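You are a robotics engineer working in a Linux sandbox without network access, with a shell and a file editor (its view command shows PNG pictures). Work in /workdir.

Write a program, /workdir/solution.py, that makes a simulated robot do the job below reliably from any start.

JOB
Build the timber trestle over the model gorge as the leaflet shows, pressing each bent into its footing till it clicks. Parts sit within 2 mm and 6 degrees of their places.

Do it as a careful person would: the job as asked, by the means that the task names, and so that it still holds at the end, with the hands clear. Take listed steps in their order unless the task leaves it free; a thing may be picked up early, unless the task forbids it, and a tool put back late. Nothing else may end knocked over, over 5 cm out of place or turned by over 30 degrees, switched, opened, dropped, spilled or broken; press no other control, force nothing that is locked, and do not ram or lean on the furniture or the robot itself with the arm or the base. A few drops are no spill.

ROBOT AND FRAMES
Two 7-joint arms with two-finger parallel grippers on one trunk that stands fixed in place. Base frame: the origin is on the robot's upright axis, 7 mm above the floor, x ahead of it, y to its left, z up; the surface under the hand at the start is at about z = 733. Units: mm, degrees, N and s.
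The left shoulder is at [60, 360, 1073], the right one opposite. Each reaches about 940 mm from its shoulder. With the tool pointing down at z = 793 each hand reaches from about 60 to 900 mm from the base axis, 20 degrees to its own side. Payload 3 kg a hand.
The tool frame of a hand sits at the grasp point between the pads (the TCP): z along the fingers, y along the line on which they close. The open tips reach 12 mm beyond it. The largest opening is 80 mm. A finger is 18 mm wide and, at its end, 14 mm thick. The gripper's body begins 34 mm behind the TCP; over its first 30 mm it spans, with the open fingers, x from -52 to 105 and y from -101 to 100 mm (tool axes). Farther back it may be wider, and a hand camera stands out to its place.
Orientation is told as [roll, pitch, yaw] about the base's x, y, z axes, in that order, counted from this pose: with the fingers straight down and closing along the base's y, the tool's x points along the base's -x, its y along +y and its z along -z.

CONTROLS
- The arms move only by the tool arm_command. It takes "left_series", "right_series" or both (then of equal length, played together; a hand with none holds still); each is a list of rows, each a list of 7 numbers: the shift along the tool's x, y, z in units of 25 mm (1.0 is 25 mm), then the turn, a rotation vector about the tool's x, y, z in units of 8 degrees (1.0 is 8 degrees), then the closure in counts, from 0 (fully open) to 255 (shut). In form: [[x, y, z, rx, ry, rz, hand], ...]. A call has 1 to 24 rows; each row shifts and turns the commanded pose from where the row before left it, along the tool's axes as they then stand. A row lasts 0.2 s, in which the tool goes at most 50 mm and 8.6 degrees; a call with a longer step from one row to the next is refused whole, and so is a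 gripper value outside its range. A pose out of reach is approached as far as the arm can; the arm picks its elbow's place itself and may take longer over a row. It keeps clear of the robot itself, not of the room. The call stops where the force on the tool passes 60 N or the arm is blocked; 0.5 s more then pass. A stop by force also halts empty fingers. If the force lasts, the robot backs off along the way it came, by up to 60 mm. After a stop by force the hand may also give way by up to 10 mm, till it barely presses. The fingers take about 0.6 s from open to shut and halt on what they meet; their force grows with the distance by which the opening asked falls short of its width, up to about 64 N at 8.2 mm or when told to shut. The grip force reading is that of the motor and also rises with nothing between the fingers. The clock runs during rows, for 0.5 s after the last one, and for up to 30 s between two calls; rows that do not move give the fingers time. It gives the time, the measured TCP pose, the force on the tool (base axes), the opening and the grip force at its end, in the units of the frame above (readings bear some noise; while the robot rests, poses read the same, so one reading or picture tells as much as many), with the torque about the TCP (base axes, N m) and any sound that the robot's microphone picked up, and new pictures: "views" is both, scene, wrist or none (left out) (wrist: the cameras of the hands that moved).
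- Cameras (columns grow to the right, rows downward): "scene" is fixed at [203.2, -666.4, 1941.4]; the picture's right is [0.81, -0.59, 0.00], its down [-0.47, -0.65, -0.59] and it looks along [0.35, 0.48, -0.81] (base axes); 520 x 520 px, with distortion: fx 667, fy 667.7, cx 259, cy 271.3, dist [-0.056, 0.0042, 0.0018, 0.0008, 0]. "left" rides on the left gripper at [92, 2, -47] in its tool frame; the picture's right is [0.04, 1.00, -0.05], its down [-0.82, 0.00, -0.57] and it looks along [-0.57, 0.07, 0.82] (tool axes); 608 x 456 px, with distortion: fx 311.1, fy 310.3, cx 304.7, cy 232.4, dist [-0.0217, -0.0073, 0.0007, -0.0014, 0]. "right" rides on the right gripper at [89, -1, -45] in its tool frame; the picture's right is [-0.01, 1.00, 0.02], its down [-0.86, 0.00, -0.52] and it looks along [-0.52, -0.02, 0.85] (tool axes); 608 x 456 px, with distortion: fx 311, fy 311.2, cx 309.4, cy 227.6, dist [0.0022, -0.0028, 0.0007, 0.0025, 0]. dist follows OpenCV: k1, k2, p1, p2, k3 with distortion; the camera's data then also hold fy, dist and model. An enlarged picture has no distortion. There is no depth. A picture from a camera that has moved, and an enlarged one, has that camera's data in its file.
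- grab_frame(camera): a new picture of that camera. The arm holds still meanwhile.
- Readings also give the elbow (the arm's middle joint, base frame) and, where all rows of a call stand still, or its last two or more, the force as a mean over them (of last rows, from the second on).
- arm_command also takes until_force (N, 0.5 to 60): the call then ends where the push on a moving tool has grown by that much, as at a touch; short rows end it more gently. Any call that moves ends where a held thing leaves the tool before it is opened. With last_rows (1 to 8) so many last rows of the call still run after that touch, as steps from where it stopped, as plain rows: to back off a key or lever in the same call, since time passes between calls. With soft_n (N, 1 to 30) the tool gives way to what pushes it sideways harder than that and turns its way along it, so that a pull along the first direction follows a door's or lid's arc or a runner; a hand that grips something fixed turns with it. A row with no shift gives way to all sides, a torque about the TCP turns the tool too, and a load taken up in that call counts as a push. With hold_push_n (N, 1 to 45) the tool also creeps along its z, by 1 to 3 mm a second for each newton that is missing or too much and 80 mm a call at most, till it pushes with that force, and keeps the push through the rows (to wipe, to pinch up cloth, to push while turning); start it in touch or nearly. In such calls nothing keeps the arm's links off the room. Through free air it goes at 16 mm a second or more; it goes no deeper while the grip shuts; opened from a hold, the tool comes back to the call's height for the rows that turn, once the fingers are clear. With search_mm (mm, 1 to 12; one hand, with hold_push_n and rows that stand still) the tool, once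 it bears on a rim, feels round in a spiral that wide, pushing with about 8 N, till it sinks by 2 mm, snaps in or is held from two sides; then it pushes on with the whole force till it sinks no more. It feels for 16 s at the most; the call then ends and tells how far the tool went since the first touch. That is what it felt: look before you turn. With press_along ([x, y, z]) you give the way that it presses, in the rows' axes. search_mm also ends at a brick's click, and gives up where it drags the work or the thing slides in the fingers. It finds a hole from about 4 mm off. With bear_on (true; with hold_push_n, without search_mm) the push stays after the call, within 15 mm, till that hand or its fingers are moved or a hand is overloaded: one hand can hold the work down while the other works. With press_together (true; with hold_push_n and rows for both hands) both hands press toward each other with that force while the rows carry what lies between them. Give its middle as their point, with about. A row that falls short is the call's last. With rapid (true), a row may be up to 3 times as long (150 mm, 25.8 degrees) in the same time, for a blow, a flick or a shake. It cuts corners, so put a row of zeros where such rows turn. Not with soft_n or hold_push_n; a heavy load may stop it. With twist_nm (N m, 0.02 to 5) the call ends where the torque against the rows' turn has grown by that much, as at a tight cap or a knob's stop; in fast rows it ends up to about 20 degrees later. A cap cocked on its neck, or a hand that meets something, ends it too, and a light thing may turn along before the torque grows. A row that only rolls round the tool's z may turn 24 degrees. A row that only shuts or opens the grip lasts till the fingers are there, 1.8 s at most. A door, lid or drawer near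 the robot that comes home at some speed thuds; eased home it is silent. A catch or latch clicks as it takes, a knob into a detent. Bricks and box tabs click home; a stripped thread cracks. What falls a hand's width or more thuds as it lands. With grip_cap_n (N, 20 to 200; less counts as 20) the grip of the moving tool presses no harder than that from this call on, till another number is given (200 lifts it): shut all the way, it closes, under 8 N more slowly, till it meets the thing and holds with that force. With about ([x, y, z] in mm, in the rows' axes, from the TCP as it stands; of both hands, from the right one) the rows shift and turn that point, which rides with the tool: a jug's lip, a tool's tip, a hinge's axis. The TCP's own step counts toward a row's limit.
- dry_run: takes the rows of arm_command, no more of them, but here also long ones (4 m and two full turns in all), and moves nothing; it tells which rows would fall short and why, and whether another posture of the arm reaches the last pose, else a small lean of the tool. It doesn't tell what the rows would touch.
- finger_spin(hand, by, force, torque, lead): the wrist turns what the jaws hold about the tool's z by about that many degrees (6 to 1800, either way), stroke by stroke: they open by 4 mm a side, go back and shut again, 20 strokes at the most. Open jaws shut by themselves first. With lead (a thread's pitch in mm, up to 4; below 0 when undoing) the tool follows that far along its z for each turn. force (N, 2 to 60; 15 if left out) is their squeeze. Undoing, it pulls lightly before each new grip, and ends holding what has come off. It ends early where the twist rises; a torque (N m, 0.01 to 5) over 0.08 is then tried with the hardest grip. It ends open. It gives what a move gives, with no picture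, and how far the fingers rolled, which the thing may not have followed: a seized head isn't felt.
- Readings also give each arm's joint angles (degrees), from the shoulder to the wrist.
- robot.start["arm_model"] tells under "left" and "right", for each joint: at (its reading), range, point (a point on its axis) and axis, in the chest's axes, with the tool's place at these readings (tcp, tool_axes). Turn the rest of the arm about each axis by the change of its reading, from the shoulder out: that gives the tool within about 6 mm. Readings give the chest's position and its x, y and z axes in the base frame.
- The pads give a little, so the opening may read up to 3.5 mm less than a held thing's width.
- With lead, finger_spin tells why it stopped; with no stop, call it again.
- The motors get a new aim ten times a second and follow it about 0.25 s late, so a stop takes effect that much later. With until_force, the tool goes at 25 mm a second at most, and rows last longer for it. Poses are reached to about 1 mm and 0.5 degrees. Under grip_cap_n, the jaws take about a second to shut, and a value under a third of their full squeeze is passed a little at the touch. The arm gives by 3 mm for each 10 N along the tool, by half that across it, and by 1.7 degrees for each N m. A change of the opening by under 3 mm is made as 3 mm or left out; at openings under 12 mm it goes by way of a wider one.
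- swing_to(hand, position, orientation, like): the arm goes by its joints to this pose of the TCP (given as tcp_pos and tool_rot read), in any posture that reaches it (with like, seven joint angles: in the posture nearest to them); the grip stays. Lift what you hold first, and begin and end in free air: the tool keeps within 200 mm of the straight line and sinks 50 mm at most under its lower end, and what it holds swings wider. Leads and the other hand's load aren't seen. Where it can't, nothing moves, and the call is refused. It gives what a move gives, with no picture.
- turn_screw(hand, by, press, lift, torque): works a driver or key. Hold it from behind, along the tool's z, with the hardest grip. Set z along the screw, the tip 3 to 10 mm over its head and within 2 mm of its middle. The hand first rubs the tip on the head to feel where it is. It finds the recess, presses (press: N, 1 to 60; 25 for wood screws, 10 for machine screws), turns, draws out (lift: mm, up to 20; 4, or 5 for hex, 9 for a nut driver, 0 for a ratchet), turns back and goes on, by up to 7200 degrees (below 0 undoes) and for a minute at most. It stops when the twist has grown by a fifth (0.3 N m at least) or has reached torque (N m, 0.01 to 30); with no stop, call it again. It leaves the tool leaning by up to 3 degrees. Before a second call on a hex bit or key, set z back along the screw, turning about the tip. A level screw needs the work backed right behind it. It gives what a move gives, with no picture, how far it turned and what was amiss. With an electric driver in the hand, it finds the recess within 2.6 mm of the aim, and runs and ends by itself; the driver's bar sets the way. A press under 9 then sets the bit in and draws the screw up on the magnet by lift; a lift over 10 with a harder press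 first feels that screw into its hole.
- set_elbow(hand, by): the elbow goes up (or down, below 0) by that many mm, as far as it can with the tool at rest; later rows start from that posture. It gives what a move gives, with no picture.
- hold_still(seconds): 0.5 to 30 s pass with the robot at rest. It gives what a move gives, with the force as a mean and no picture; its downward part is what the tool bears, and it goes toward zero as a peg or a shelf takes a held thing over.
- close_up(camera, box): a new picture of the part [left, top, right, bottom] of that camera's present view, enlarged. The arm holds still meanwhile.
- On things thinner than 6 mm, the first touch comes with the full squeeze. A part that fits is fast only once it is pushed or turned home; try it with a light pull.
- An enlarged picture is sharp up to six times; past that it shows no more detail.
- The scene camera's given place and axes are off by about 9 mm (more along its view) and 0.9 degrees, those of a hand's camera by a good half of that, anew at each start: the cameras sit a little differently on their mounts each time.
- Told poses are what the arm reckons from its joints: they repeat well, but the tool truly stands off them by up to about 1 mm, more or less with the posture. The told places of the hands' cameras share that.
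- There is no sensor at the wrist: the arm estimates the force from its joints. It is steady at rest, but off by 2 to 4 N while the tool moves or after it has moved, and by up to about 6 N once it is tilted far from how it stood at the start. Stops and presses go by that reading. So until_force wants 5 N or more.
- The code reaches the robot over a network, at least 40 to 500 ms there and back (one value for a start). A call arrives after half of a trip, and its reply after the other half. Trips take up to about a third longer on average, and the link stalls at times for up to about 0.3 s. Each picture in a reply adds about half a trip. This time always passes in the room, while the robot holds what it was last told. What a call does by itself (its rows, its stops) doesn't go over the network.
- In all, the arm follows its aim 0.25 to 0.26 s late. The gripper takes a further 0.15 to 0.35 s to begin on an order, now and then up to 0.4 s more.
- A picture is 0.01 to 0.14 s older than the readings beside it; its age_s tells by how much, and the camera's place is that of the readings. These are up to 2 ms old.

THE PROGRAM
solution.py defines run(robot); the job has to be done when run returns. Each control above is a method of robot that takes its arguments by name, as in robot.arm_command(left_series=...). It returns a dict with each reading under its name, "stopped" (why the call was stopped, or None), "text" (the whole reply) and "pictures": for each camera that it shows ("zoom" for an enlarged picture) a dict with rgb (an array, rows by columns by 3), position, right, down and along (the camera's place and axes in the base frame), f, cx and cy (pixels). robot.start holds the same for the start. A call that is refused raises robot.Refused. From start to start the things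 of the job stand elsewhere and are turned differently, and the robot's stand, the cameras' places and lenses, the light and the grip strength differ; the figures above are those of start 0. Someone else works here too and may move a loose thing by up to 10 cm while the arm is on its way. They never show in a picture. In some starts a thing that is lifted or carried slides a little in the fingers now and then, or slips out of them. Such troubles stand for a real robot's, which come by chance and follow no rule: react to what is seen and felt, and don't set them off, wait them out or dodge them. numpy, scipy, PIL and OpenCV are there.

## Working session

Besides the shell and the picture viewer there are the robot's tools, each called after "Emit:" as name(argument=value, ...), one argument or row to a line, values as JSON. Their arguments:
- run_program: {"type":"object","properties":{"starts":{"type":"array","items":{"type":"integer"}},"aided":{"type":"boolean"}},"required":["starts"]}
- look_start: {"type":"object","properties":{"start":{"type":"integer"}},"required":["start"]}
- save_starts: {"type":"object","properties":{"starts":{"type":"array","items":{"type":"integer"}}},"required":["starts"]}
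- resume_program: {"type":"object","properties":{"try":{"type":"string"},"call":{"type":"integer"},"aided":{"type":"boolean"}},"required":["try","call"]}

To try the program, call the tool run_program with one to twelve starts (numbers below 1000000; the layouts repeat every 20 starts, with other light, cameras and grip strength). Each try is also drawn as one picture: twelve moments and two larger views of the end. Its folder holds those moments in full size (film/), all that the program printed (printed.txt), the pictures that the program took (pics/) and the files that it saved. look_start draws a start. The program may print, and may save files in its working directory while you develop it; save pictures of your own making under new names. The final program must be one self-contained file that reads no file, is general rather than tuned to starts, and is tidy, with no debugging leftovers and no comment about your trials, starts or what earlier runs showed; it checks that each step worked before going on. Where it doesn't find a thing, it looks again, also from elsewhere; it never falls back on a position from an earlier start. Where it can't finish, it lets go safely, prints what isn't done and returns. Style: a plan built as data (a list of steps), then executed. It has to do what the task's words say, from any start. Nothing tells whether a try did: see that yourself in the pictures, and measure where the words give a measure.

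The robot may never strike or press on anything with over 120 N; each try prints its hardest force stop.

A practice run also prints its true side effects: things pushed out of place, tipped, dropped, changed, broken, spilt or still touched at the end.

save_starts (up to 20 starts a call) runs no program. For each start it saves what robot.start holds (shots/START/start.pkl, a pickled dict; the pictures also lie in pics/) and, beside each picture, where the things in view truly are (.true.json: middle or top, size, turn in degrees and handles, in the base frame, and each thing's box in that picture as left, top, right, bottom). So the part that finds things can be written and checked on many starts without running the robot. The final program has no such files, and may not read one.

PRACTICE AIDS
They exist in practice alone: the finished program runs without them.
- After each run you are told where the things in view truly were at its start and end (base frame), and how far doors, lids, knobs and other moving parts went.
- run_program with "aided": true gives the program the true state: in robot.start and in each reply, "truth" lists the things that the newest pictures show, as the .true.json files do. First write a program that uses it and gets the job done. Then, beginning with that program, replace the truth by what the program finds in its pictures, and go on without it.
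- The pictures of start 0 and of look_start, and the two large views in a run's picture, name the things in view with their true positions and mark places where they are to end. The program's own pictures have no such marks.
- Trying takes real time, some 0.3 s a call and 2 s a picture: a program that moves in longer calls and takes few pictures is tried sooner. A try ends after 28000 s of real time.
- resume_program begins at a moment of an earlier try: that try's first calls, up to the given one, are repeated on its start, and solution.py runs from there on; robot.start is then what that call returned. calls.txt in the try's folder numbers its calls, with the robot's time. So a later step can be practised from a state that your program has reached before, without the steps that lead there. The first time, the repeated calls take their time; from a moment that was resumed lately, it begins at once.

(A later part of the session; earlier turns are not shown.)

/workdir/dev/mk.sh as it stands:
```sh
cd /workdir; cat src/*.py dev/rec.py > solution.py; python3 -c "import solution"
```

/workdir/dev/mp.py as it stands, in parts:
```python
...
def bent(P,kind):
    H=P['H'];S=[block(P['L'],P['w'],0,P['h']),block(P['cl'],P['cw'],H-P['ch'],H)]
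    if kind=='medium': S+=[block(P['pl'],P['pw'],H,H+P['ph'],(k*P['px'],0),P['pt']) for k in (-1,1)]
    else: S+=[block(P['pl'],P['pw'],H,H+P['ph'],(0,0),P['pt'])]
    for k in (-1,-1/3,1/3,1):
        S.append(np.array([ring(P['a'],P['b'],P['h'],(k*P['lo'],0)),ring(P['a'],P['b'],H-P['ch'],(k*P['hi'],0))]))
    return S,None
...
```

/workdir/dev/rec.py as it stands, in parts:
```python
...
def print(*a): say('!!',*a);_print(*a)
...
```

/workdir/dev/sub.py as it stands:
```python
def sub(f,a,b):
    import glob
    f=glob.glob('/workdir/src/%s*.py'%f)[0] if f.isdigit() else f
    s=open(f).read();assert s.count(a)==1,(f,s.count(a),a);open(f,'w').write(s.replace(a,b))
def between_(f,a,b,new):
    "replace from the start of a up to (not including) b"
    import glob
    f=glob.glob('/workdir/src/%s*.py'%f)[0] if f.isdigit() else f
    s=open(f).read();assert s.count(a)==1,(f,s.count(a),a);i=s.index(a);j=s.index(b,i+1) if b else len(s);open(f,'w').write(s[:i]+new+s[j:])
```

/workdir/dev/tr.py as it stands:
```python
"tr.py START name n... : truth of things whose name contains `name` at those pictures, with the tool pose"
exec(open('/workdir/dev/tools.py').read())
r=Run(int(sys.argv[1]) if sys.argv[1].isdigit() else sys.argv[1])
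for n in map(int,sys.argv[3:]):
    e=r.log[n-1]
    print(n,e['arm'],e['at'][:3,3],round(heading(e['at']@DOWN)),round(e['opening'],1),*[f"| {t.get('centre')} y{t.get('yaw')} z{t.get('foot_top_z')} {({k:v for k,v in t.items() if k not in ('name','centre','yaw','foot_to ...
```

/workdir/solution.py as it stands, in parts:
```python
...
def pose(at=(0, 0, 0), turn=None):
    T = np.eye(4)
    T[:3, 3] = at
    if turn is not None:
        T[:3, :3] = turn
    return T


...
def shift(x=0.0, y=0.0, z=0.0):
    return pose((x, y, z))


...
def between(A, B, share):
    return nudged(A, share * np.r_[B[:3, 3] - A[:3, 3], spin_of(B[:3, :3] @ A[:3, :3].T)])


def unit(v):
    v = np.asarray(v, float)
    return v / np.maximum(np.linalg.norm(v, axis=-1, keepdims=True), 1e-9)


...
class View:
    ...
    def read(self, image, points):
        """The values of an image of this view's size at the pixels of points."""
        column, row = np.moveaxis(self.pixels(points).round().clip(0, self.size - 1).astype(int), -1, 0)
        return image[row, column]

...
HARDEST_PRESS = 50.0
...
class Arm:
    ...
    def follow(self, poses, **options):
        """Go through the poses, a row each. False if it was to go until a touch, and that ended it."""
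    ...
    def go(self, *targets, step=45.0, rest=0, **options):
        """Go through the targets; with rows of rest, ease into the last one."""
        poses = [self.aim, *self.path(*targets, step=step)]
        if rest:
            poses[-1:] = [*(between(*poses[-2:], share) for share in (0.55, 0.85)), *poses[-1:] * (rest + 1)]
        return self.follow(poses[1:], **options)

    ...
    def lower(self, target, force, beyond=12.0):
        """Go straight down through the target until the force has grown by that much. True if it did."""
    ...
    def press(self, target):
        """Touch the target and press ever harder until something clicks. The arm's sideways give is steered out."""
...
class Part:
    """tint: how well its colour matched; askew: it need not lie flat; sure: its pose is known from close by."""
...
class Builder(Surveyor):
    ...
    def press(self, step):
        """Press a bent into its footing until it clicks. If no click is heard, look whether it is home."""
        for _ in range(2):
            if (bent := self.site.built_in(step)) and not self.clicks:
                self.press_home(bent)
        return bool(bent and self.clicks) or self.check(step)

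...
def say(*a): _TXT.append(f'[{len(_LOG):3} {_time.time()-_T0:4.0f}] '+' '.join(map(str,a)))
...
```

View /workdir/runs/045_start108/film.png

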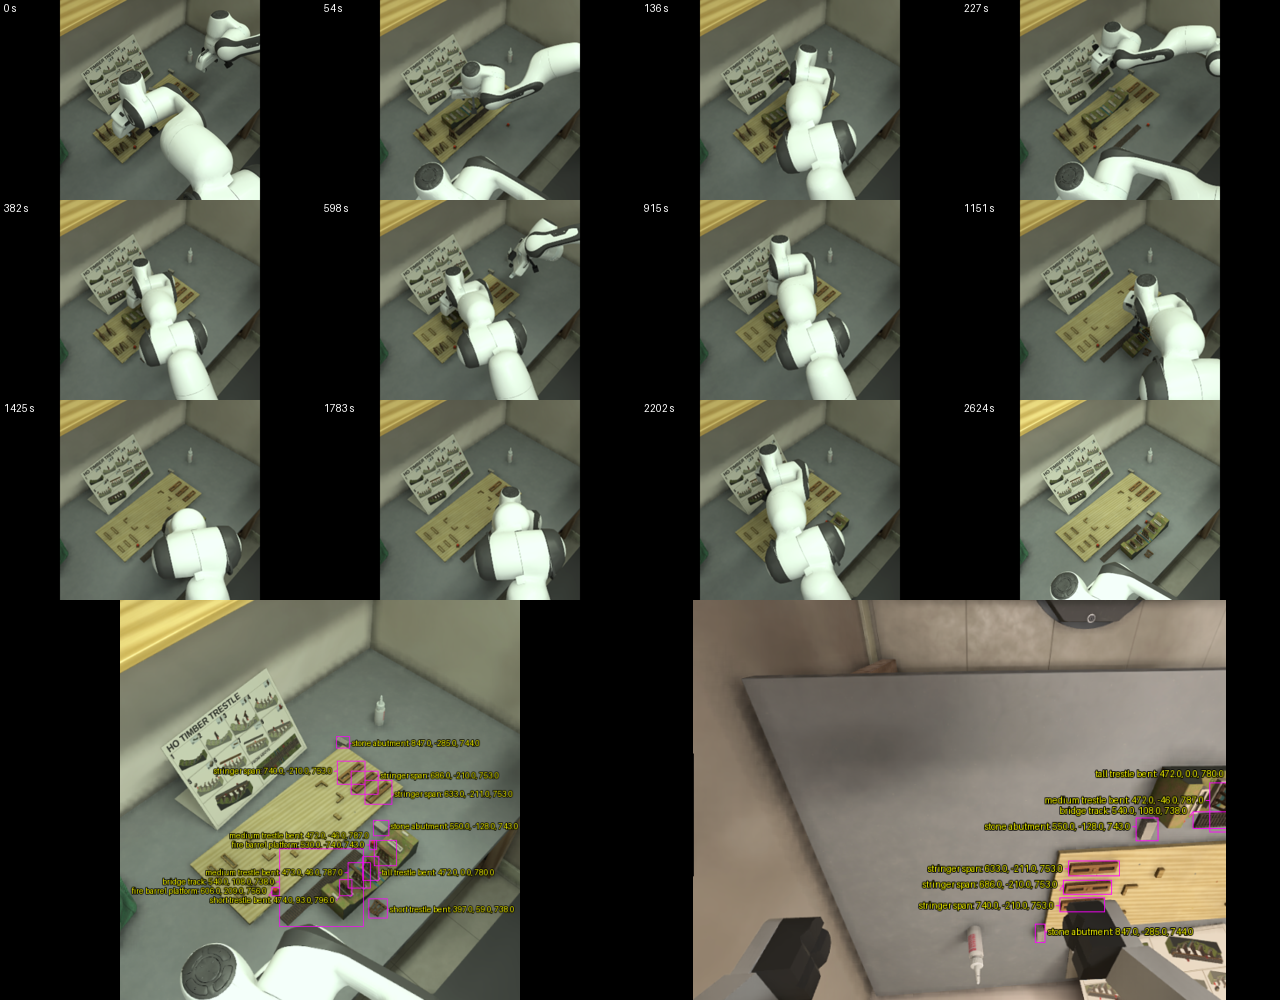

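```bash
cd /workdir && cat > dev/ts3.py <<'P'
import glob,re,sys,collections,numpy as np
np.set_printoptions(precision=1,suppress=True,linewidth=200)
P=[]
for f in sorted(sum((glob.glob(f'/workdir/runs/{a}_start*/log.txt') for a in sys.argv[1].split(',')),[])):
    cur=None
    for l in open(f):
        if 'STEP' in l: step=l.split('STEP')[1].strip()
        if '     press' in l:
            v=[[float(x) for x in g.split()] for g in re.findall(r'\[([^\]]*)\]',l)[1:3]]
            if cur is None: cur=[];P.append((f.split('/')[-2],step,cur))
            cur.append(v[0]+v[1])
        else: cur=None
D=[]
for f,s,c in P:
    c=np.array(c);d=c[:,:2]-c[0,:2];D.append([*np.abs(d).max(0),c[:,5].max(),len(c),*np.abs(c[:,3:5]).max(0)])
D=np.array(D)
print(len(D),'dx dy Fz n Fx Fy');
for q in (10,50,90,97,100): print(q,np.percentile(D,q,axis=0))
for k in np.argsort(-D[:,:2].max(1))[:int(sys.argv[2])]:
    f,s,c=P[k];c=np.array(c);print(f,s)
    for j,n in enumerate(['x','y','z','Fx','Fy','Fz']): print('  ',n,c[:,j])
P
python3 dev/ts3.py 022,023,029,045 6
```

```text
178 dx dy Fz n Fx Fy
10 [0.5 0.2 8.3 3.  0.9 0.5]
50 [ 1.   0.8 16.7  5.   2.   1.1]
90 [ 1.8  1.7 34.9  8.   3.3  2.3]
97 [ 2.4  2.6 40.6  9.   3.8  2.9]
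100 [ 2.8 13.  47.  10.   6.1  9.7]
045_start108 press the short bent on the left
   x [ 0.7  0.1  0.2  0.3  0.2 -0.6 -0.6 -0.3 -0.1 -0. ]
   y [-0.1  0.7  1.4  1.8  1.9  3.4  4.3  6.2  8.9 12.9]
   z [ 1.6  1.2  1.2  1.   0.9  0.5  0.3 -0.1 -0.8 -1.7]
   Fx [ 1.5  1.1  0.8 -0.1 -1.2 -1.   0.4  0.6  3.5  1.1]
   Fy [2.2 1.9 1.5 1.  1.4 3.7 4.3 7.2 8.5 9.7]
   Fz [ 2.2  7.3 11.5 16.5 23.  26.7 33.  38.1 41.9 47. ]
045_start105 press the medium bent on the right
   x [ 0.3 -1.1 -1.1 -1.  -1.6 -1.4]
   y [-0.1  1.4  1.7  2.7  3.4  3.2]
   z [-0.9 -0.9 -1.1 -1.2 -1.6 -2.4]
   Fx [-1.  -0.8 -0.3 -1.5 -0.6  2.3]
   Fy [ 2.8  2.3  2.   2.   2.4 -0.8]
   Fz [ 0.8  6.8 10.9 16.6 20.8 23.5]
029_start99 press the tall bent in the middle
   x [ 0.4 -0.4 -0.6 -0.6 -0.7 -0.5]
   y [-0.8  0.2  0.8  0.8  2.   2.1]
   z [1.9 1.4 1.5 1.3 0.9 0.2]
   Fx [ 0.2  0.6  1.1  0.7 -0.3  2.9]
   Fy [ 1.   1.3  1.7  2.2  3.2 -0.5]
   Fz [-0.4  5.8 10.  16.7 21.3 23.2]
045_start104 press the tall bent in the middle
   x [ 0.4 -0.2 -0.1 -0.8 -1.  -1.2]
   y [-0.8  0.1  0.8  1.3  2.1  1.4]
   z [1.9 1.5 1.6 1.3 1.3 0.3]
   Fx [ 0.6 -0.1 -0.6  0.  -0.2  1.8]
   Fy [ 0.8  0.9  0.7  1.   1.2 -1.8]
   Fz [ 0.6  5.9 10.  15.2 21.8 24.5]
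045_start105 press the medium bent on the left
   x [ 0.8 -0.1 -0.9 -1.2 -1.4 -1.6 -2.  -1.4]
   y [-0.1  0.   0.   0.3 -0.2 -0.2 -0.2 -0.3]
   z [-1.1 -0.9 -1.2 -1.4 -1.4 -1.4 -1.6 -2.4]
   Fx [-1.1 -1.2 -0.5 -0.4 -0.4 -0.4  0.1  3.4]
   Fy [-0.5 -0.3 -0.8 -0.7  0.6  0.8  1.3 -2.1]
   Fz [-0.1  4.7  9.3 14.8 19.1 25.  29.4 33.2]
022_start12 press the tall bent in the middle
   x [ 1.  -0.5 -0.9 -1.  -1.2 -1.7 -1.8 -1.8 -1. ]
   y [-0.5 -0.2 -0.7 -1.7 -1.5 -2.2 -2.9 -3.  -2.6]
   z [ 1.1  1.   0.9  0.7  0.6  0.6  0.5  0.4 -0.4]
   Fx [-1.4 -1.6 -0.8 -0.2 -0.5 -0.6  1.3  1.8  3.3]
   Fy [-2.1 -2.6 -1.9 -1.4 -1.9 -1.4 -2.  -2.3 -1.3]
   Fz [ 0.2  5.   9.3 15.5 19.9 25.1 32.1 35.5 40.3]
```

```bash
cd /workdir && python3 dev/tr.py 108 short 93 95 97 99 103 | cut -c1-400; python3 dev/tr.py 108 gorge 95 97 103 | cut -c1-300;  python3 dev/tr.py 108 board 95 97 103| cut -c1-300; grep -n "" runs/045_start108/calls.txt | sed -n '1,3p'; grep -n "110 N" runs/045_start108/calls.txt | cut -c1-200
```

```text
93 left [734.67 122.23 830.91] 0 5.9 | [734.0, 122.0, 815.0] y90.0 z[796.0, 834.0] {'tilt': 0} | [736.0, -62.0, 809.0] y91.0 z[790.0, 828.0] {'tilt': 0}
95 left [734.73 122.94 826.32] 0 5.9 | [734.0, 123.0, 810.0] y90.0 z[791.0, 829.0] {'tilt': 1} | [736.0, -62.0, 809.0] y91.0 z[790.0, 828.0] {'tilt': 0}
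97 left [713.72  76.85 983.26] -73 80.1 | [731.0, 86.0, 782.0] y91.0 z[768.0, 797.0] {'tilt': 53} | [735.0, -76.0, 809.0] y91.0 z[790.0, 828.0] {'tilt': 0}
99 left [734.65 123.12 868.24] 1 80.1 | [731.0, 86.0, 782.0] y91.0 z[768.0, 797.0] {'tilt': 53} | [735.0, -76.0, 809.0] y91.0 z[790.0, 828.0] {'tilt': 0}
103 left [714.13  76.79 980.95] -73 80.1 | [731.0, 86.0, 782.0] y91.0 z[768.0, 797.0] {'tilt': 53} | [735.0, -76.0, 809.0] y91.0 z[790.0, 828.0] {'tilt': 0}
95 left [734.73 122.94 826.32] 0 5.9 | [735.0, 30.0, 780.0] y-89.0 z[747.0, 812.0] {'tilt': 0}
97 left [713.72  76.85 983.26] -73 80.1 | [733.0, 17.0, 780.0] y-89.0 z[747.0, 812.0] {'tilt': 0}
103 left [714.13  76.79 980.95] -73 80.1 | [733.0, 17.0, 780.0] y-89.0 z[747.0, 812.0] {'tilt': 0}
95 left [734.73 122.94 826.32] 0 5.9 | [715.0, 31.0, 745.0] y-89.0 z[734.0, 755.0] {'tilt': 0}
97 left [713.72  76.85 983.26] -73 80.1 | [713.0, 17.0, 745.0] y-89.0 z[734.0, 755.0] {'tilt': 0}
103 left [714.13  76.79 980.95] -73 80.1 | [713.0, 17.0, 745.0] y-89.0 z[734.0, 755.0] {'tilt': 0}
1:1 0.1 s dry_run
2:2 2.7 s arm_command
3:3 2.9 s dry_run
```

```bash
cd /workdir && cat dev/rs.py dev/p3.py; sed -n '/^class Search/,$p' src/30_vision.py; grep -n "def fit_pose" -A22 src/30_vision.py; awk '$3=="s" || 1' runs/045_start108/calls.txt | awk '/close_up/{n++} n>=94 && n<=96 {print}' | head -60 | tr '\n' ';'
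```

```text
# ---- resume harness: RS=(run dir, picture number whose site is restored, text of first step, number of steps, hook)
def _resume(robot):
    d,n,first,count,hook=RS
    L=_pk.load(open(f'/workdir/runs/{d}/log.pkl','rb'));V=L['views']
    st=dict(robot.hold_still(seconds=.5));st['chest position']=[0,0,1073];st['arm_model']={k:dict(point=[[60,360*s,0]]) for k,s in (('left',1),('right',-1))}
    st['pictures']={k:robot.grab_frame(camera=k)['pictures'][k] for k in ('left','right')}
    robot.start=st
    b=Builder(robot)
    for a in b.arms:
        e=[e for e in V[:n] if e['arm']==a.name][-1];a.correction,a.grey=e['correction'],e['grey'];a.set_opening(a.opening)
    b.busy={a for a in b.arms if gap(a.at,a.park)[0]>20}
    at,s,leaf,parts=V[n-1]['site'];S=b.site=Site(at,s);S.leaflet=Shape(leaf,drawn=0);S.ground=S.lay_ground()
    S.parts=[Part(S.kinds[k],T,Fit(np.zeros(6),[.8],[500]),built=bu) for k,T,bu in parts]
    S.clutter=Relief(np.kron(L['clutter'].astype(np.float32),np.ones((3,3)))[:1100,:1500])
    plan=b.plan=make_plan([(-29,50),(29,-50)]);k=[str(p) for p in plan].index(first)
    try:
        if hook: hook(b)
        for step in plan[k:k+count]: b.execute(step)
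        print('done')
    except (Setback,Failure) as f: print('FAILED',f)
    finally: b.withdraw()
_run=_resume
import numpy as np
H,NAME='left','short'
def G(w): return round(255*(1-w/80))
def run(robot):
    def get(y): return min([(t['centre'],t['yaw'],t['tilt']) for t in y['truth'] if NAME in t['name']],key=lambda t:abs(t[0][1]))
    def c(d=(0,0,0),n=3,g=255,**k):
        x=robot.arm_command(**{H+'_series':[[*(np.array(d)/25).tolist(),0,0,0,g]]*n},**k)
        print(d,g,k,x['time_s'],x[H+'_tcp_pos'],x[H+'_force'],x[H+'_width'],x[H+'_finger_force'],*get(x),[l for l in x['text'].splitlines() if l.startswith('heard')])
        return x
class Search:
    """Looks for a shape by rating many poses at once. masks: for each view, where the shape's core points may show."""

    def __init__(self, shape, core, views, masks, covers=()):
        self.shape, self.core, self.views = shape, core, views
        self.masks = [cv2.dilate(mask, disc(1)) for mask in masks]
        self.depths = [view.depths(covers) for view in views]
        shares = np.cumsum(shape.lengths ** -0.5)
        self.some = np.searchsorted(shares, np.linspace(0, shares[-1], 130))

    def promising(self, points):
        """Which of the points lie near the masks in most of the pictures that have them in sight."""
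        seen, matched = np.zeros((2, len(points)))
        for k, (view, mask) in enumerate(zip(self.views, self.masks)):
            *_, (index,), (shows,) = self.project(k, np.eye(4)[None], points)
            seen += shows
            matched += shows & (cv2.dilate(cv2.blur(mask, (5, 5)), disc(round(view.f / 80))).take(index) > 0.6)
        return matched > np.maximum(0.7 * seen, min(1, len(self.views) - 1))

    def project(self, k, poses, points):
        """Camera matrices of the poses and, for each, the points' columns, rows, flat indices and whether they show."""
        view = self.views[k]
        lens = np.array([[view.f, 0, view.centre[0]], [0, view.f, view.centre[1]], [0, 0, 1]])
        matrices = np.moveaxis(lens @ inverse(view.at)[:3] @ poses, 1, 0).astype(np.float32, order="C")
        x, y, z = matrices @ np.c_[points, np.ones(len(points))].T.astype(np.float32)
        width, height = view.size.tolist()
        column, row = (np.clip(p / z.clip(1) + 0.5, 0, n - 1) for p, n in ((x, width), (y, height)))
        index = row.astype(np.int32) * width + column.astype(np.int32)
        return matrices, column, row, index, z.clip(1) < self.depths[k].take(index)

    def tint(self, k, poses):
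        *_, index, seen = self.project(k, poses, self.core)
        return self.masks[k].take(index), seen

    def outline(self, k, poses, slack):
        view, shape, some = self.views[k], self.shape, self.some
        matrices, column, row, index, seen = self.project(k, poses, shape.points[some])
        dx, dy, dz = matrices[..., :3] @ shape.along[some].T.astype(np.float32)
        layer = (np.arctan2(column * dz - dx, dy - row * dz) * (8 / np.pi) + 8.5).astype(np.int32) & 7
        eyes = np.einsum("nji,nj->ni", poses[:, :3, :3], view.at[:3, 3] - poses[:, :3, 3])
        one, two = (eyes @ side.T > (side * shape.points[some]).sum(1) for side in shape.sides[:, some])
        edges = view.edge_maps(slack * view.f / np.median(matrices[2, :, 3]).clip(50))
        return edges.take(index + layer * edges[0].size), seen & ((one ^ two) | (one & ~shape.smooth[some]))

    def pooled(self, measure, poses, *more):
        """The mean of a measure over all points that show; less where few do."""
        total, shown = np.zeros((2, len(poses)))
        for k, view in enumerate(self.views):
            inside = np.flatnonzero(view.shows(view.pixels(poses[:, :3] @ np.r_[self.shape.middle, 1])))
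            for some in np.array_split(inside, len(inside) // 2000 + 1) if len(inside) else ():
                values, seen = measure(k, poses[some], *more)
                total[some] += (values * seen).mean(1)
                shown[some] += seen.mean(1)
        return total / (shown + 0.2)

    def rate(self, poses, slack=None):
        tint = self.pooled(self.tint, poses)
        return 0.8 * tint + self.pooled(self.outline, poses, slack) / 100 if slack else tint

    def distinct(self, poses, scores, apart, count):
        """Indices of the best poses that differ from all better ones."""
        corners = poses[:, :3] @ np.r_[np.c_[self.shape.low, self.shape.high, self.shape.corners[1]], [[1, 1, 1]]]
        left, best = np.argsort(-scores), []
        while len(left) and len(best) < count:
            best.append(left[0])
            left = left[np.abs(corners[left] - corners[left[0]]).max((1, 2)) > apart]
        return best

    def find(self, turns, places, slack, leeway, count=3):
        """The likeliest poses, best first. They start as shift(place) @ turn and may stray by about the leeway."""
        shifts = np.zeros((len(places), 4, 4))
        shifts[:, :3, 3] = places
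        tints = np.array([self.rate(shifts + turn) for turn in turns])
        order = np.argsort(-tints, axis=None)[:min((tints > 0.4).sum(), 60000)]
        if not len(order):
            return []
        turn, place = np.divmod(order, len(places))
        poses = np.array(turns)[turn] + shifts[place]
        poses = poses[self.distinct(poses, self.rate(poses, slack), 2 * slack, 8 * count)]
        random, brood = np.random.default_rng(0), 50
        for share in (1, 0.8, 0.6, 0.45, 0.3):
            steps = random.normal(size=(len(poses) * brood, 6)) * leeway * share
            steps[::brood] = 0
            trials = np.repeat(poses @ pose(self.shape.middle), brood, 0)
            trials[:, :3, 3] += steps[:, :3]
            trials[:, :3, :3] = Rotation.from_rotvec(steps[:, 3:], degrees=True).as_matrix() @ trials[:, :3, :3]
            trials = trials @ pose(-self.shape.middle)
            scores = self.rate(trials, slack * (1 if share > 0.7 else 0.45))
            pick = scores.reshape(-1, brood).argmax(1) + brood * np.arange(len(poses))
            poses, scores = trials[pick], scores[pick]
        return list(poses[self.distinct(poses, scores, 1.5 * slack, count)])
230:def fit_pose(shape, views, guess, leeway, reaches, covers=(), tries=1, pivot=None):
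231-    """The pose near the guess that fits the pictures.
232-
233-    leeway: three shifts and three turns in the pivot's frame, which is the shape's middle unless given.
234-    Further tries start from ever farther round the guess.
235-    Each of several cameras may stand a little beside its reckoned place.
236-    """
237-    pivot = pose(apply(guess, shape.middle)) if pivot is None else pivot
238-    back = inverse(pivot) @ guess
239-    leeway = np.maximum([*leeway, *np.repeat([view.wobble * (len(views) > 1) for view in views], 2)], 1e-3)
240-
241-    def placed(values):
242-        return pivot @ nudged(np.eye(4), values) @ back
243-
244-    def poses_of(values):
245-        return [shift(*aside) @ inverse(view.at) @ placed(values) for view, aside in zip(views, values[6:].reshape(-1, 2))]
246-
247-    def fit_from(start):
248-        return fit_edges([(view, shape, covers) for view in views], poses_of, leeway, reaches, np.pad(start, (0, 2 * len(views))))
249-
250-    best = fit_from(np.zeros(6))
251-    for k, start in enumerate(np.random.default_rng(0).normal(size=(tries - 1, 6))):
252-        if best.score < 0.8 - 0.01 * k and (fit := fit_from((0.8 + 0.1 * k) * start * leeway[:6])).score > best.score + 0.02:
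396 779.6 s close_up;397 779.9 s close_up;398 784.9 s arm_command;399 786.3 s arm_command;400 788.2 s arm_command;401 789.8 s arm_command;402 790.0 s dry_run;403 792.9 s arm_command;404 793.0 s dry_run;405 795.1 s arm_command;406 797.1 s arm_command;407 799.2 s arm_command;408 800.2 s arm_command;409 801.3 s arm_command;410 802.4 s arm_command;411 803.4 s arm_command;412 804.5 s arm_command;413 805.5 s arm_command;414 806.6 s arm_command;415 807.6 s arm_command;416 808.7 s arm_command;417 809.9 s arm_command;418 810.1 s dry_run;419 813.4 s arm_command;420 813.5 s close_up;421 813.7 s dry_run;422 818.2 s arm_command;
```

```bash
cd /workdir && python3 - <<'P'
exec(open('/workdir/dev/sub.py').read())
between_('40','    def press(self, target):','    def move_fingers','''    def press(self, target):
        """Touch the target and press ever harder until something clicks, or starts to give way.

        The arm's sideways give is steered out, by the force across and by how far the tool strays from the target.
        """
        free = self.force
        if not self.lower(target, 6, 16):
            return
        touch = self.aim
        way = 0.32 * unit((self.shoulder - target[:3, 3]) * (1, 1, 0)) - (0, 0, 1)
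        for _ in range(14):
            force, stray = self.force - free, (self.at - target)[:3, 3]
            say('     press', stray, force)
            if self.clicks or force[2] > HARDEST_PRESS or np.any(np.abs(stray) > (3.5, 2.5, 5)):
                break
            deeper = pose(3.5 * way + (force / 4 - stray) * (1, 1, 0)) @ self.aim
            self.follow([between(self.aim, deeper, 0.5), deeper])
        self.go(touch, step=6)

''')
P
sh dev/mk.sh; cat dev/rs.py >> solution.py; echo "RS=('045_start108',97,'press the short bent on the left',1,None)" >> solution.py
```

```text
(no output)
```

Emit:
resume_program(
  try="045_start108",
  call=401,
  aided=true,
)

```text
start 108: the program ran to its end; ended at 816 s after 19 calls; force stops 0; side effects: none; picture: runs/046_start108/film.png
truly, at the start (base frame, mm): stone abutment middle [817.0, -92.0, 756.0], turned 120.0 degrees; fire barrel platform middle [610.0, 225.0, 756.0], turned -142.0 degrees; stone abutment middle [847.0, -284.0, 744.0], turned -67.0 degrees; fire barrel platform middle [512.0, -67.0, 743.0], turned 104.0 degrees; stringer span middle [635.0, -197.0, 753.0], turned -89.0 degrees; stringer span middle [688.0, -196.0, 753.0], turned -89.0 degrees; stringer span middle [742.0, -196.0, 753.0], turned -89.0 degrees; bridge track middle [658.0, 30.0, 759.0], turned -89.0 degrees; short trestle bent middle [654.0, 310.0, 766.0], turned 87.0 degrees; medium trestle bent middle [769.0, 265.0, 776.0], turned -96.0 degrees; tall trestle bent middle [662.0, 193.0, 782.0], turned 103.0 degrees; medium trestle bent middle [772.0, 309.0, 776.0], turned 91.0 degrees; short trestle bent middle [653.0, 274.0, 766.0], turned 78.0 degrees; model gorge middle [736.0, 31.0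, 780.0], turned -89.0 degrees; instant glue bottle middle [829.0, -438.0, 793.0], turned -20.0 degrees; trestle board middle [716.0, 31.0, 745.0], turned -89.0 degrees
truly, at the end (base frame, mm): stone abutment middle [539.0, -130.0, 743.0], turned 91.0 degrees; fire barrel platform middle [610.0, 225.0, 756.0], turned -142.0 degrees; stone abutment middle [847.0, -284.0, 744.0], turned -67.0 degrees; fire barrel platform middle [512.0, -67.0, 743.0], turned 104.0 degrees; stringer span middle [634.0, -197.0, 753.0], turned -89.0 degrees; stringer span middle [688.0, -197.0, 753.0], turned -89.0 degrees; stringer span middle [742.0, -196.0, 753.0], turned -89.0 degrees; bridge track middle [540.0, 108.0, 738.0], turned -89.0 degrees; short trestle bent middle [734.0, 123.0, 809.0], turned 90.0 degrees; medium trestle bent middle [736.0, -16.0, 800.0], turned -89.0 degrees; tall trestle bent middle [735.0, 30.0, 793.0], turned 90.0 degrees; medium trestle bent middle [735.0, 77.0, 800.0], turned 91.0 degrees; short trestle bent middle [736.0, -62.0, 809.0], turned 91.0 degrees
done
```

```bash
cd /workdir && cat runs/046_start108/log.txt | cut -c1-200
```

```text
[  0  606] STEP press the short bent on the left
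[  0  611]      settle [-0.53 -0.13 -0.14] 0.29
[  0  613]      press [0.87 0.07 1.46] [0.3 1.1 1.3]
[  0  615]      press [-0.33  0.37  1.26] [2.9 1.4 5.2]
[  0  617]      press [0.17 0.87 1.06] [ 0.7  2.4 10.3]
[  0  619]      press [0.07 0.47 0.86] [ 1.1  3.4 17.7]
[  0  621]      press [-0.13  1.27  0.76] [ 1.2  3.4 22.1]
[  0  623]      press [-0.43  0.67  0.76] [ 1.   3.5 26.8]
[  0  625]      press [0.17 0.37 0.06] [-0.4  0.2 31.7]
[  0  629] !! done
[  0  632] cpu 1.286740756 MB 169 most wound [18.8, 1.0]
```

```bash
cd /workdir; sh dev/mk.sh; cat dev/rs.py >> solution.py; cat >> solution.py <<'P'
def _h(b):
    ph=b.press_home
    def f(bent): ph(Part(bent.kind,shift(y=1.0)@bent.at))
    b.press_home=f
RS=('045_start108',97,'press the short bent on the left',1,_h)
P
```

```text
(no output)
```

Emit:
resume_program(
  try="045_start108",
  call=401,
  aided=true,
)

```text
start 108: the program ran to its end; ended at 815 s after 19 calls; force stops 0; side effects: none; picture: runs/047_start108/film.png
truly, at the start (base frame, mm): stone abutment middle [817.0, -92.0, 756.0], turned 120.0 degrees; fire barrel platform middle [610.0, 225.0, 756.0], turned -142.0 degrees; stone abutment middle [847.0, -284.0, 744.0], turned -67.0 degrees; fire barrel platform middle [512.0, -67.0, 743.0], turned 104.0 degrees; stringer span middle [635.0, -197.0, 753.0], turned -89.0 degrees; stringer span middle [688.0, -196.0, 753.0], turned -89.0 degrees; stringer span middle [742.0, -196.0, 753.0], turned -89.0 degrees; bridge track middle [658.0, 30.0, 759.0], turned -89.0 degrees; short trestle bent middle [654.0, 310.0, 766.0], turned 87.0 degrees; medium trestle bent middle [769.0, 265.0, 776.0], turned -96.0 degrees; tall trestle bent middle [662.0, 193.0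, 782.0], turned 103.0 degrees; medium trestle bent middle [772.0, 309.0, 776.0], turned 91.0 degrees; short trestle bent middle [653.0, 274.0, 766.0], turned 78.0 degrees; model gorge middle [736.0, 31.0, 780.0], turned -89.0 degrees; instant glue bottle middle [829.0, -438.0, 793.0], turned -20.0 degrees; trestle board middle [716.0, 31.0, 745.0], turned -89.0 degrees
truly, at the end (base frame, mm): stone abutment middle [539.0, -130.0, 743.0], turned 91.0 degrees; fire barrel platform middle [610.0, 225.0, 756.0], turned -142.0 degrees; stone abutment middle [847.0, -284.0, 744.0], turned -67.0 degrees; fire barrel platform middle [512.0, -67.0, 743.0], turned 104.0 degrees; stringer span middle [634.0, -197.0, 753.0], turned -89.0 degrees; stringer span middle [688.0, -196.0, 753.0], turned -89.0 degrees; stringer span middle [742.0, -196.0, 753.0], turned -89.0 degrees; bridge track middle [540.0, 108.0, 738.0], turned -89.0 degrees; short trestle bent middle [734.0, 123.0, 809.0], turned 91.0 degrees; medium trestle bent middle [736.0, -16.0, 800.0], turned -89.0 degrees; tall trestle bent middle [735.0, 30.0, 793.0], turned 90.0 degrees; medium trestle bent middle [735.0, 77.0, 800.0], turned 91.0 degrees; short trestle bent middle [736.0, -62.0, 809.0], turned 91.0 degrees
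done
```

```bash
cd /workdir && cat runs/047_start108/log.txt | cut -c1-200
```

```text
[  0    3] STEP press the short bent on the left
[  0    7]      settle [-0.33  0.07 -0.24] 0.18
[  0    9]      press [ 0.57 -0.43  1.36] [-1.3  1.5  0. ]
[  0   11]      press [-0.83  0.67  1.66] [0.3 1.9 4.5]
[  0   13]      press [-0.43  0.97  1.36] [ 0.1  2.6 10.3]
[  0   15]      press [-0.23  0.57  0.96] [-1.7  3.1 16.9]
[  0   17]      press [-0.83  0.77  0.76] [-0.6  3.  21.1]
[  0   19]      press [-0.43  0.97  0.56] [-2.4  4.8 27.2]
[  0   21]      press [-0.33  0.67 -0.34] [-2.3  2.  31.8]
[  0   25] !! done
[  0   27] cpu 0.90120301 MB 168 most wound [18.8, 0.7]
```

```bash
cd /workdir && for f in runs/0{22,23,29,45}_start*/log.txt; do awk -v f=$f '/STEP/{s=$0} / board /{print substr(f,6,13), substr(s,17), substr($0,14)}' $f; done | grep -v start108 | cut -c1-150 | head -50; cat dev/tools.py | head -70
```

```text
022_start64/l fit the abutment on the left  board [-1.03 -0.46  0.   -0.    0.   -0.01] 0.88
022_start66/l check the track in the middle  board [-0.58 -0.45  0.    0.    0.    0.04] 0.83
022_start66/l check the track in the middle  board [-0.78 -0.34  0.   -0.   -0.   -0.02] 0.8
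022_start69/l fit the track in the middle  board [-0.05 -0.2   0.    0.   -0.   -0.07] 0.88
022_start69/l fit the platform on the left  board [-0.5   0.06  0.    0.   -0.    0.03] 0.84
022_start69/l fit the platform on the right  board [-0.29 -0.11  0.   -0.   -0.   -0.03] 0.88
022_start69/l fit the platform on the right  board [ 0.1  -0.14  0.   -0.   -0.   -0.02] 0.87
022_start71/l fit the platform on the left  board [-0.65 -0.6   0.    0.   -0.   -0.12] 0.75
022_start73/l fit the platform on the right  board [-0.03 -0.44  0.    0.   -0.   -0.06] 0.89
022_start79/l fit the platform on the right  board [-0.18  0.06 -0.   -0.   -0.   -0.09] 0.85
023_start82/l check the stringer on the left  board [ 0.07 -0.35 -0.   -0.    0.   -0.06] 0.9
023_start82/l check the stringer on the left  board [ 0.12 -0.14  0.   -0.    0.   -0.05] 0.89
023_start82/l check the stringer on the left  board [ 0.2   0.09 -0.   -0.    0.   -0.13] 0.9
023_start82/l check the stringer on the left  board [ 0.05 -0.04  0.   -0.   -0.   -0.1 ] 0.89
023_start82/l check the stringer on the left  board [ 0.09  0.04  0.    0.   -0.   -0.11] 0.88
023_start82/l check the stringer on the left  board [ 0.43 -0.11  0.   -0.   -0.   -0.11] 0.89
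023_start82/l check the stringer on the left  board [ 0.15 -0.13  0.    0.   -0.   -0.11] 0.88
023_start82/l check the stringer on the left  board [ 0.49  0.03  0.   -0.   -0.   -0.1 ] 0.91
023_start82/l check the stringer on the left  board [ 0.09 -0.05  0.   -0.   -0.   -0.11] 0.9
023_start82/l check the stringer on the left  board [ 0.6  -0.07 -0.   -0.   -0.   -0.11] 0.89
023_start82/l check the stringer on the left  board [ 0.34  0.2   0.   -0.   -0.   -0.09] 0.9
023_start82/l check the stringer on the left  board [ 0.24 -0.01  0.    0.   -0.   -0.1 ] 0.89
023_start82/l check the stringer on the left  board [ 0.21  0.11  0.   -0.   -0.   -0.09] 0.91
023_start83/l fit the platform on the right  board [-0.15 -0.09  0.    0.    0.   -0.09] 0.87
023_start85/l fit the stringer in the middle  board [-0.33  0.29 -0.    0.   -0.   -0.03] 0.91
023_start85/l fit the platform on the left  board [-0.61  0.27  0.   -0.    0.    0.07] 0.88
023_start87/l fit the track in the middle  board [ 0.21  0.97  0.   -0.   -0.    0.  ] 0.85
023_start88/l fit the short bent on the left  board [-0.39 -1.62 -0.    0.   -0.    0.06] 0.86
023_start88/l fit the abutment on the left  board [-0.24  0.15  0.    0.   -0.   -0.12] 0.88
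023_start88/l fit the platform on the left  board [-0.05  0.69 -0.   -0.   -0.    0.15] 0.84
023_start90/l fit the track in the middle  board [-0.22  0.12  0.   -0.   -0.   -0.11] 0.88
023_start90/l fit the track in the middle  board [-0.19  0.23  0.   -0.   -0.   -0.1 ] 0.88
023_start94/l fit the stringer on the left  board [-0.62  0.14  0.    0.    0.    0.01] 0.91
023_start94/l fit the stringer on the left  board [-0.87  0.45  0.   -0.   -0.    0.01] 0.91
023_start94/l fit the track in the middle  board [-0.51  0.29  0.    0.   -0.    0.15] 0.89
029_start91/l fit the abutment on the left  board [-0.65  0.16  0.   -0.   -0.    0.07] 0.85
029_start92/l fit the track in the middle  board [-0.34  0.71  0.   -0.    0.    0.14] 0.87
029_start92/l fit the track in the middle  board [-0.41  0.96  0.   -0.    0.    0.14] 0.86
029_start92/l fit the platform on the right  board [-0.38  0.19  0.   -0.    0.    0.05] 0.86
029_start92/l fit the platform on the right  board [-0.07  0.19  0.   -0.    0.    0.04] 0.86
029_start92/l fit the platform on the right  board [-0.2   0.29  0.   -0.    0.    0.06] 0.87
029_start95/l press the short bent on the left  board [ 0.47 -0.09 -0.   -0.   -0.   -0.18] 0.9
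029_start95/l press the short bent on the left  board [ 0.45 -0.33 -0.   -0.   -0.   -0.17] 0.9
029_start95/l press the short bent on the left  board [ 0.43  0.07 -0.   -0.   -0.   -0.16] 0.89
029_start95/l press the short bent on the left  board [ 1.    0.14 -0.   -0.   -0.   -0.09] 0.9
029_start95/l press the short bent on the left  board [ 0.35 -0.38 -0.    0.   -0.   -0.13] 0.9
029_start95/l press the short bent on the left  board [ 0.77  0.56  0.   -0.   -0.   -0.09] 0.9
029_start95/l press the short bent on the left  board [ 0.42 -0.6  -0.    0.   -0.   -0.12] 0.87
029_start95/l press the short bent on the left  board [ 0.26  0.15 -0.   -0.   -0.   -0.16] 0.9
029_start95/l press the short bent on the left  board [ 0.37 -0.67 -0.    0.   -0.   -0.11] 0.89
import glob,pickle,sys,os
from PIL import Image
for _f in sorted(glob.glob('/workdir/src/*.py')): exec(compile(open(_f).read(),_f,'exec'))
np.set_printoptions(precision=2,suppress=True,linewidth=170)
def load(f,corr=np.eye(4)):
    p=pickle.load(open(f,'rb')); v=View(p,corr); v.p=p; v.name=os.path.basename(f)[:-4]; return v
def draw(v,items,up=1,gain=None,covers=()):
    im=v.rgb.astype(np.float32); im=np.clip(255*(im*(gain or 230/np.percentile(im,99.5))/255)**.7,0,255).astype(np.uint8)
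    im=cv2.resize(im,None,fx=up,fy=up,interpolation=cv2.INTER_CUBIC)
    for k,(sh,T) in enumerate(items):
        i,px,n=visible_edges(v,sh,inverse(v.at)@T,covers)
        for u in np.round((px+.5)*up-.5).astype(int): im[u[1],u[0]]=[(255,0,255),(0,255,255),(255,255,0),(0,255,0)][k%4]
    return im
def mont(ims,c=3,s=1,out='/tmp/m.png'):
    ims=[cv2.resize(i,None,fx=s,fy=s,interpolation=cv2.INTER_AREA) if s!=1 else i for i in ims]
    h=max(i.shape[0] for i in ims);w=max(i.shape[1] for i in ims);c=min(c,len(ims))
    W=np.zeros((h*((len(ims)+c-1)//c),w*c,3),np.uint8)
    for k,i in enumerate(ims): W[h*(k//c):h*(k//c)+i.shape[0],w*(k%c):w*(k%c)+i.shape[1]]=i
    Image.fromarray(W).save(out)
def shapefit(sights,makers,P,sig,poses_of,leeway,reaches):
    """sights: (view,key,covers); makers[key](P)->(solids,drawn); P dict; sig dict of free params"""
    names=list(sig); lw=np.r_[leeway,[sig[n] for n in names]]; n0=len(leeway); x=np.zeros(len(lw))
    def PP(x): return {**P,**{n:P[n]+d for n,d in zip(names,x[n0:])}}
    for reach in reaches:
        shapes={k:Shape(*m(PP(x))) for k,m in makers.items()}; F=[]
        for (v,k,cov),T in zip(sights,poses_of(x[:n0])):
            i,px,nn=visible_edges(v,shapes[k],T,cov)
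            w=max(2,reach*v.f/apply(T,shapes[k].middle)[2])
            if w<7 and len(i): m=lone_edges(px,nn);i,px,nn=i[m],px[m],nn[m]
            o,s=edge_offsets(v,px,nn,w) if len(i) else np.zeros((2,0,3))
            F.append((v,k,shapes[k].samples[i],nn,(px*nn).sum(1)[:,None]+o,s**2/(s**2+.07**2)*np.sqrt(s/(s[:,:1]+1e-9)),np.full(len(i),w)))
        goal,trust,width=(np.concatenate([f[j] for f in F]) for j in (4,5,6))
        def lines(x):
            C={k:np.concatenate([s.reshape(-1,3) for s in m(PP(x))[0]]) for k,m in makers.items()};out=[]
            for f,T in zip(F,poses_of(x[:n0])):
                S=f[2];a=C[f[1]][S[:,0].astype(int)];b=C[f[1]][S[:,1].astype(int)]
                out.append((f[0].flat(apply(T,a+S[:,2:]*(b-a)))*f[3]).sum(1))
            return np.concatenate(out)
        here=lines(x);J=np.array([(lines(x+1e-3*r)-here)*1e3 for r in np.diag(lw)]).T;ch=np.zeros(len(lw));rows=np.arange(len(here))
        for share in (.7,.5,.35,.25,.2,.2):
            e=goal-(here+J@ch)[:,None];W=trust/(1+(e/(share*width[:,None]+.2))**2)**2;pk=W.argmax(1);w=W[rows,pk]/(.25*width+.8)**2
            N=J.T@(J*w[:,None])+np.eye(len(lw));ch=np.linalg.solve(N,J.T@(w*(goal[rows,pk]-here))-x/lw)
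        x=x+ch*lw
    e=e[rows,pk];sp=np.sqrt(np.diag(np.linalg.inv(N)))*lw
    print('med|e|',np.array([np.median(np.abs(q)) if len(q) else -1 for q in np.split(e,np.cumsum([len(f[2]) for f in F])[:-1])]))
    print(' '.join(f'{n}={PP(x)[n]:.2f}'+(f'(~{s:.2f})' if s>.05 else '') for n,s in zip(names,sp[n0:])))
    return x[:n0],PP(x)
class Run:
    def __init__(s,d):
        s.d=sorted(glob.glob(f'/workdir/runs/*_start{d}'))[-1] if isinstance(d,int) else d
        L=pickle.load(open(s.d+'/log.pkl','rb'));s.log=L['views'];s.truth=L['truth'];s.extra=L['extra']
        s.files=sorted(glob.glob(s.d+'/pics/*_zoom.png'),key=lambda f:int(os.path.basename(f).split('_')[0]))
    def view(s,n,corr=None):
        "n counts from 1"
        e=s.log[n-1];T=e['told']
        v=View(dict(rgb=np.array(Image.open(s.files[n-1]).convert('RGB')),f=e['f'],cx=e['centre'][0]+.5,cy=e['centre'][1]+.5,position=T[:3,3],right=T[:3,0],down=T[:3,1],along=T[:3,2]),e['correction'] if corr is None else corr)
        v.covers.append((Shape(finger_solids(e['opening']),drawn=0),e['at'],1.0));v.e=e;v.arm=e['arm'];return v
def uniq(T):
    d={}
    for t in T: d[(t['name'],tuple(t.get('centre',t.get('top',[]))))]=t
    return [d[k] for k in sorted(d)]
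def trueG(r):
    g=[t for t in r.extra if t['name']=='model gorge'][0]
    return pose((*g['centre'][:2],g['foot_top_z'][0]))@turned(z=g['yaw']+90),g['size'][0]/300
KN={'stone abutment':'abutment','fire barrel platform':'platform','stringer span':'stringer','bridge track':'track','short trestle bent':'short bent','medium trestle bent':'medium bent','tall trestle bent':'tall bent'}
def trueparts(r): return [(KN[t['name']],pose((*t['centre'][:2],t['foot_top_z'][0]))@turned(z=t['yaw']+90),t) for t in uniq(r.extra) if t['name'] in KN]
def cal(i): return pickle.load(open(f'/workdir/dev/cal{i}.pkl','rb'))
def cviews(r,c,ns):
    V=[r.view(n,c['C'][r.log[n-1]['arm']]) for n in ns]
    for v in V: v.grey=c['grey'][v.arm]
```

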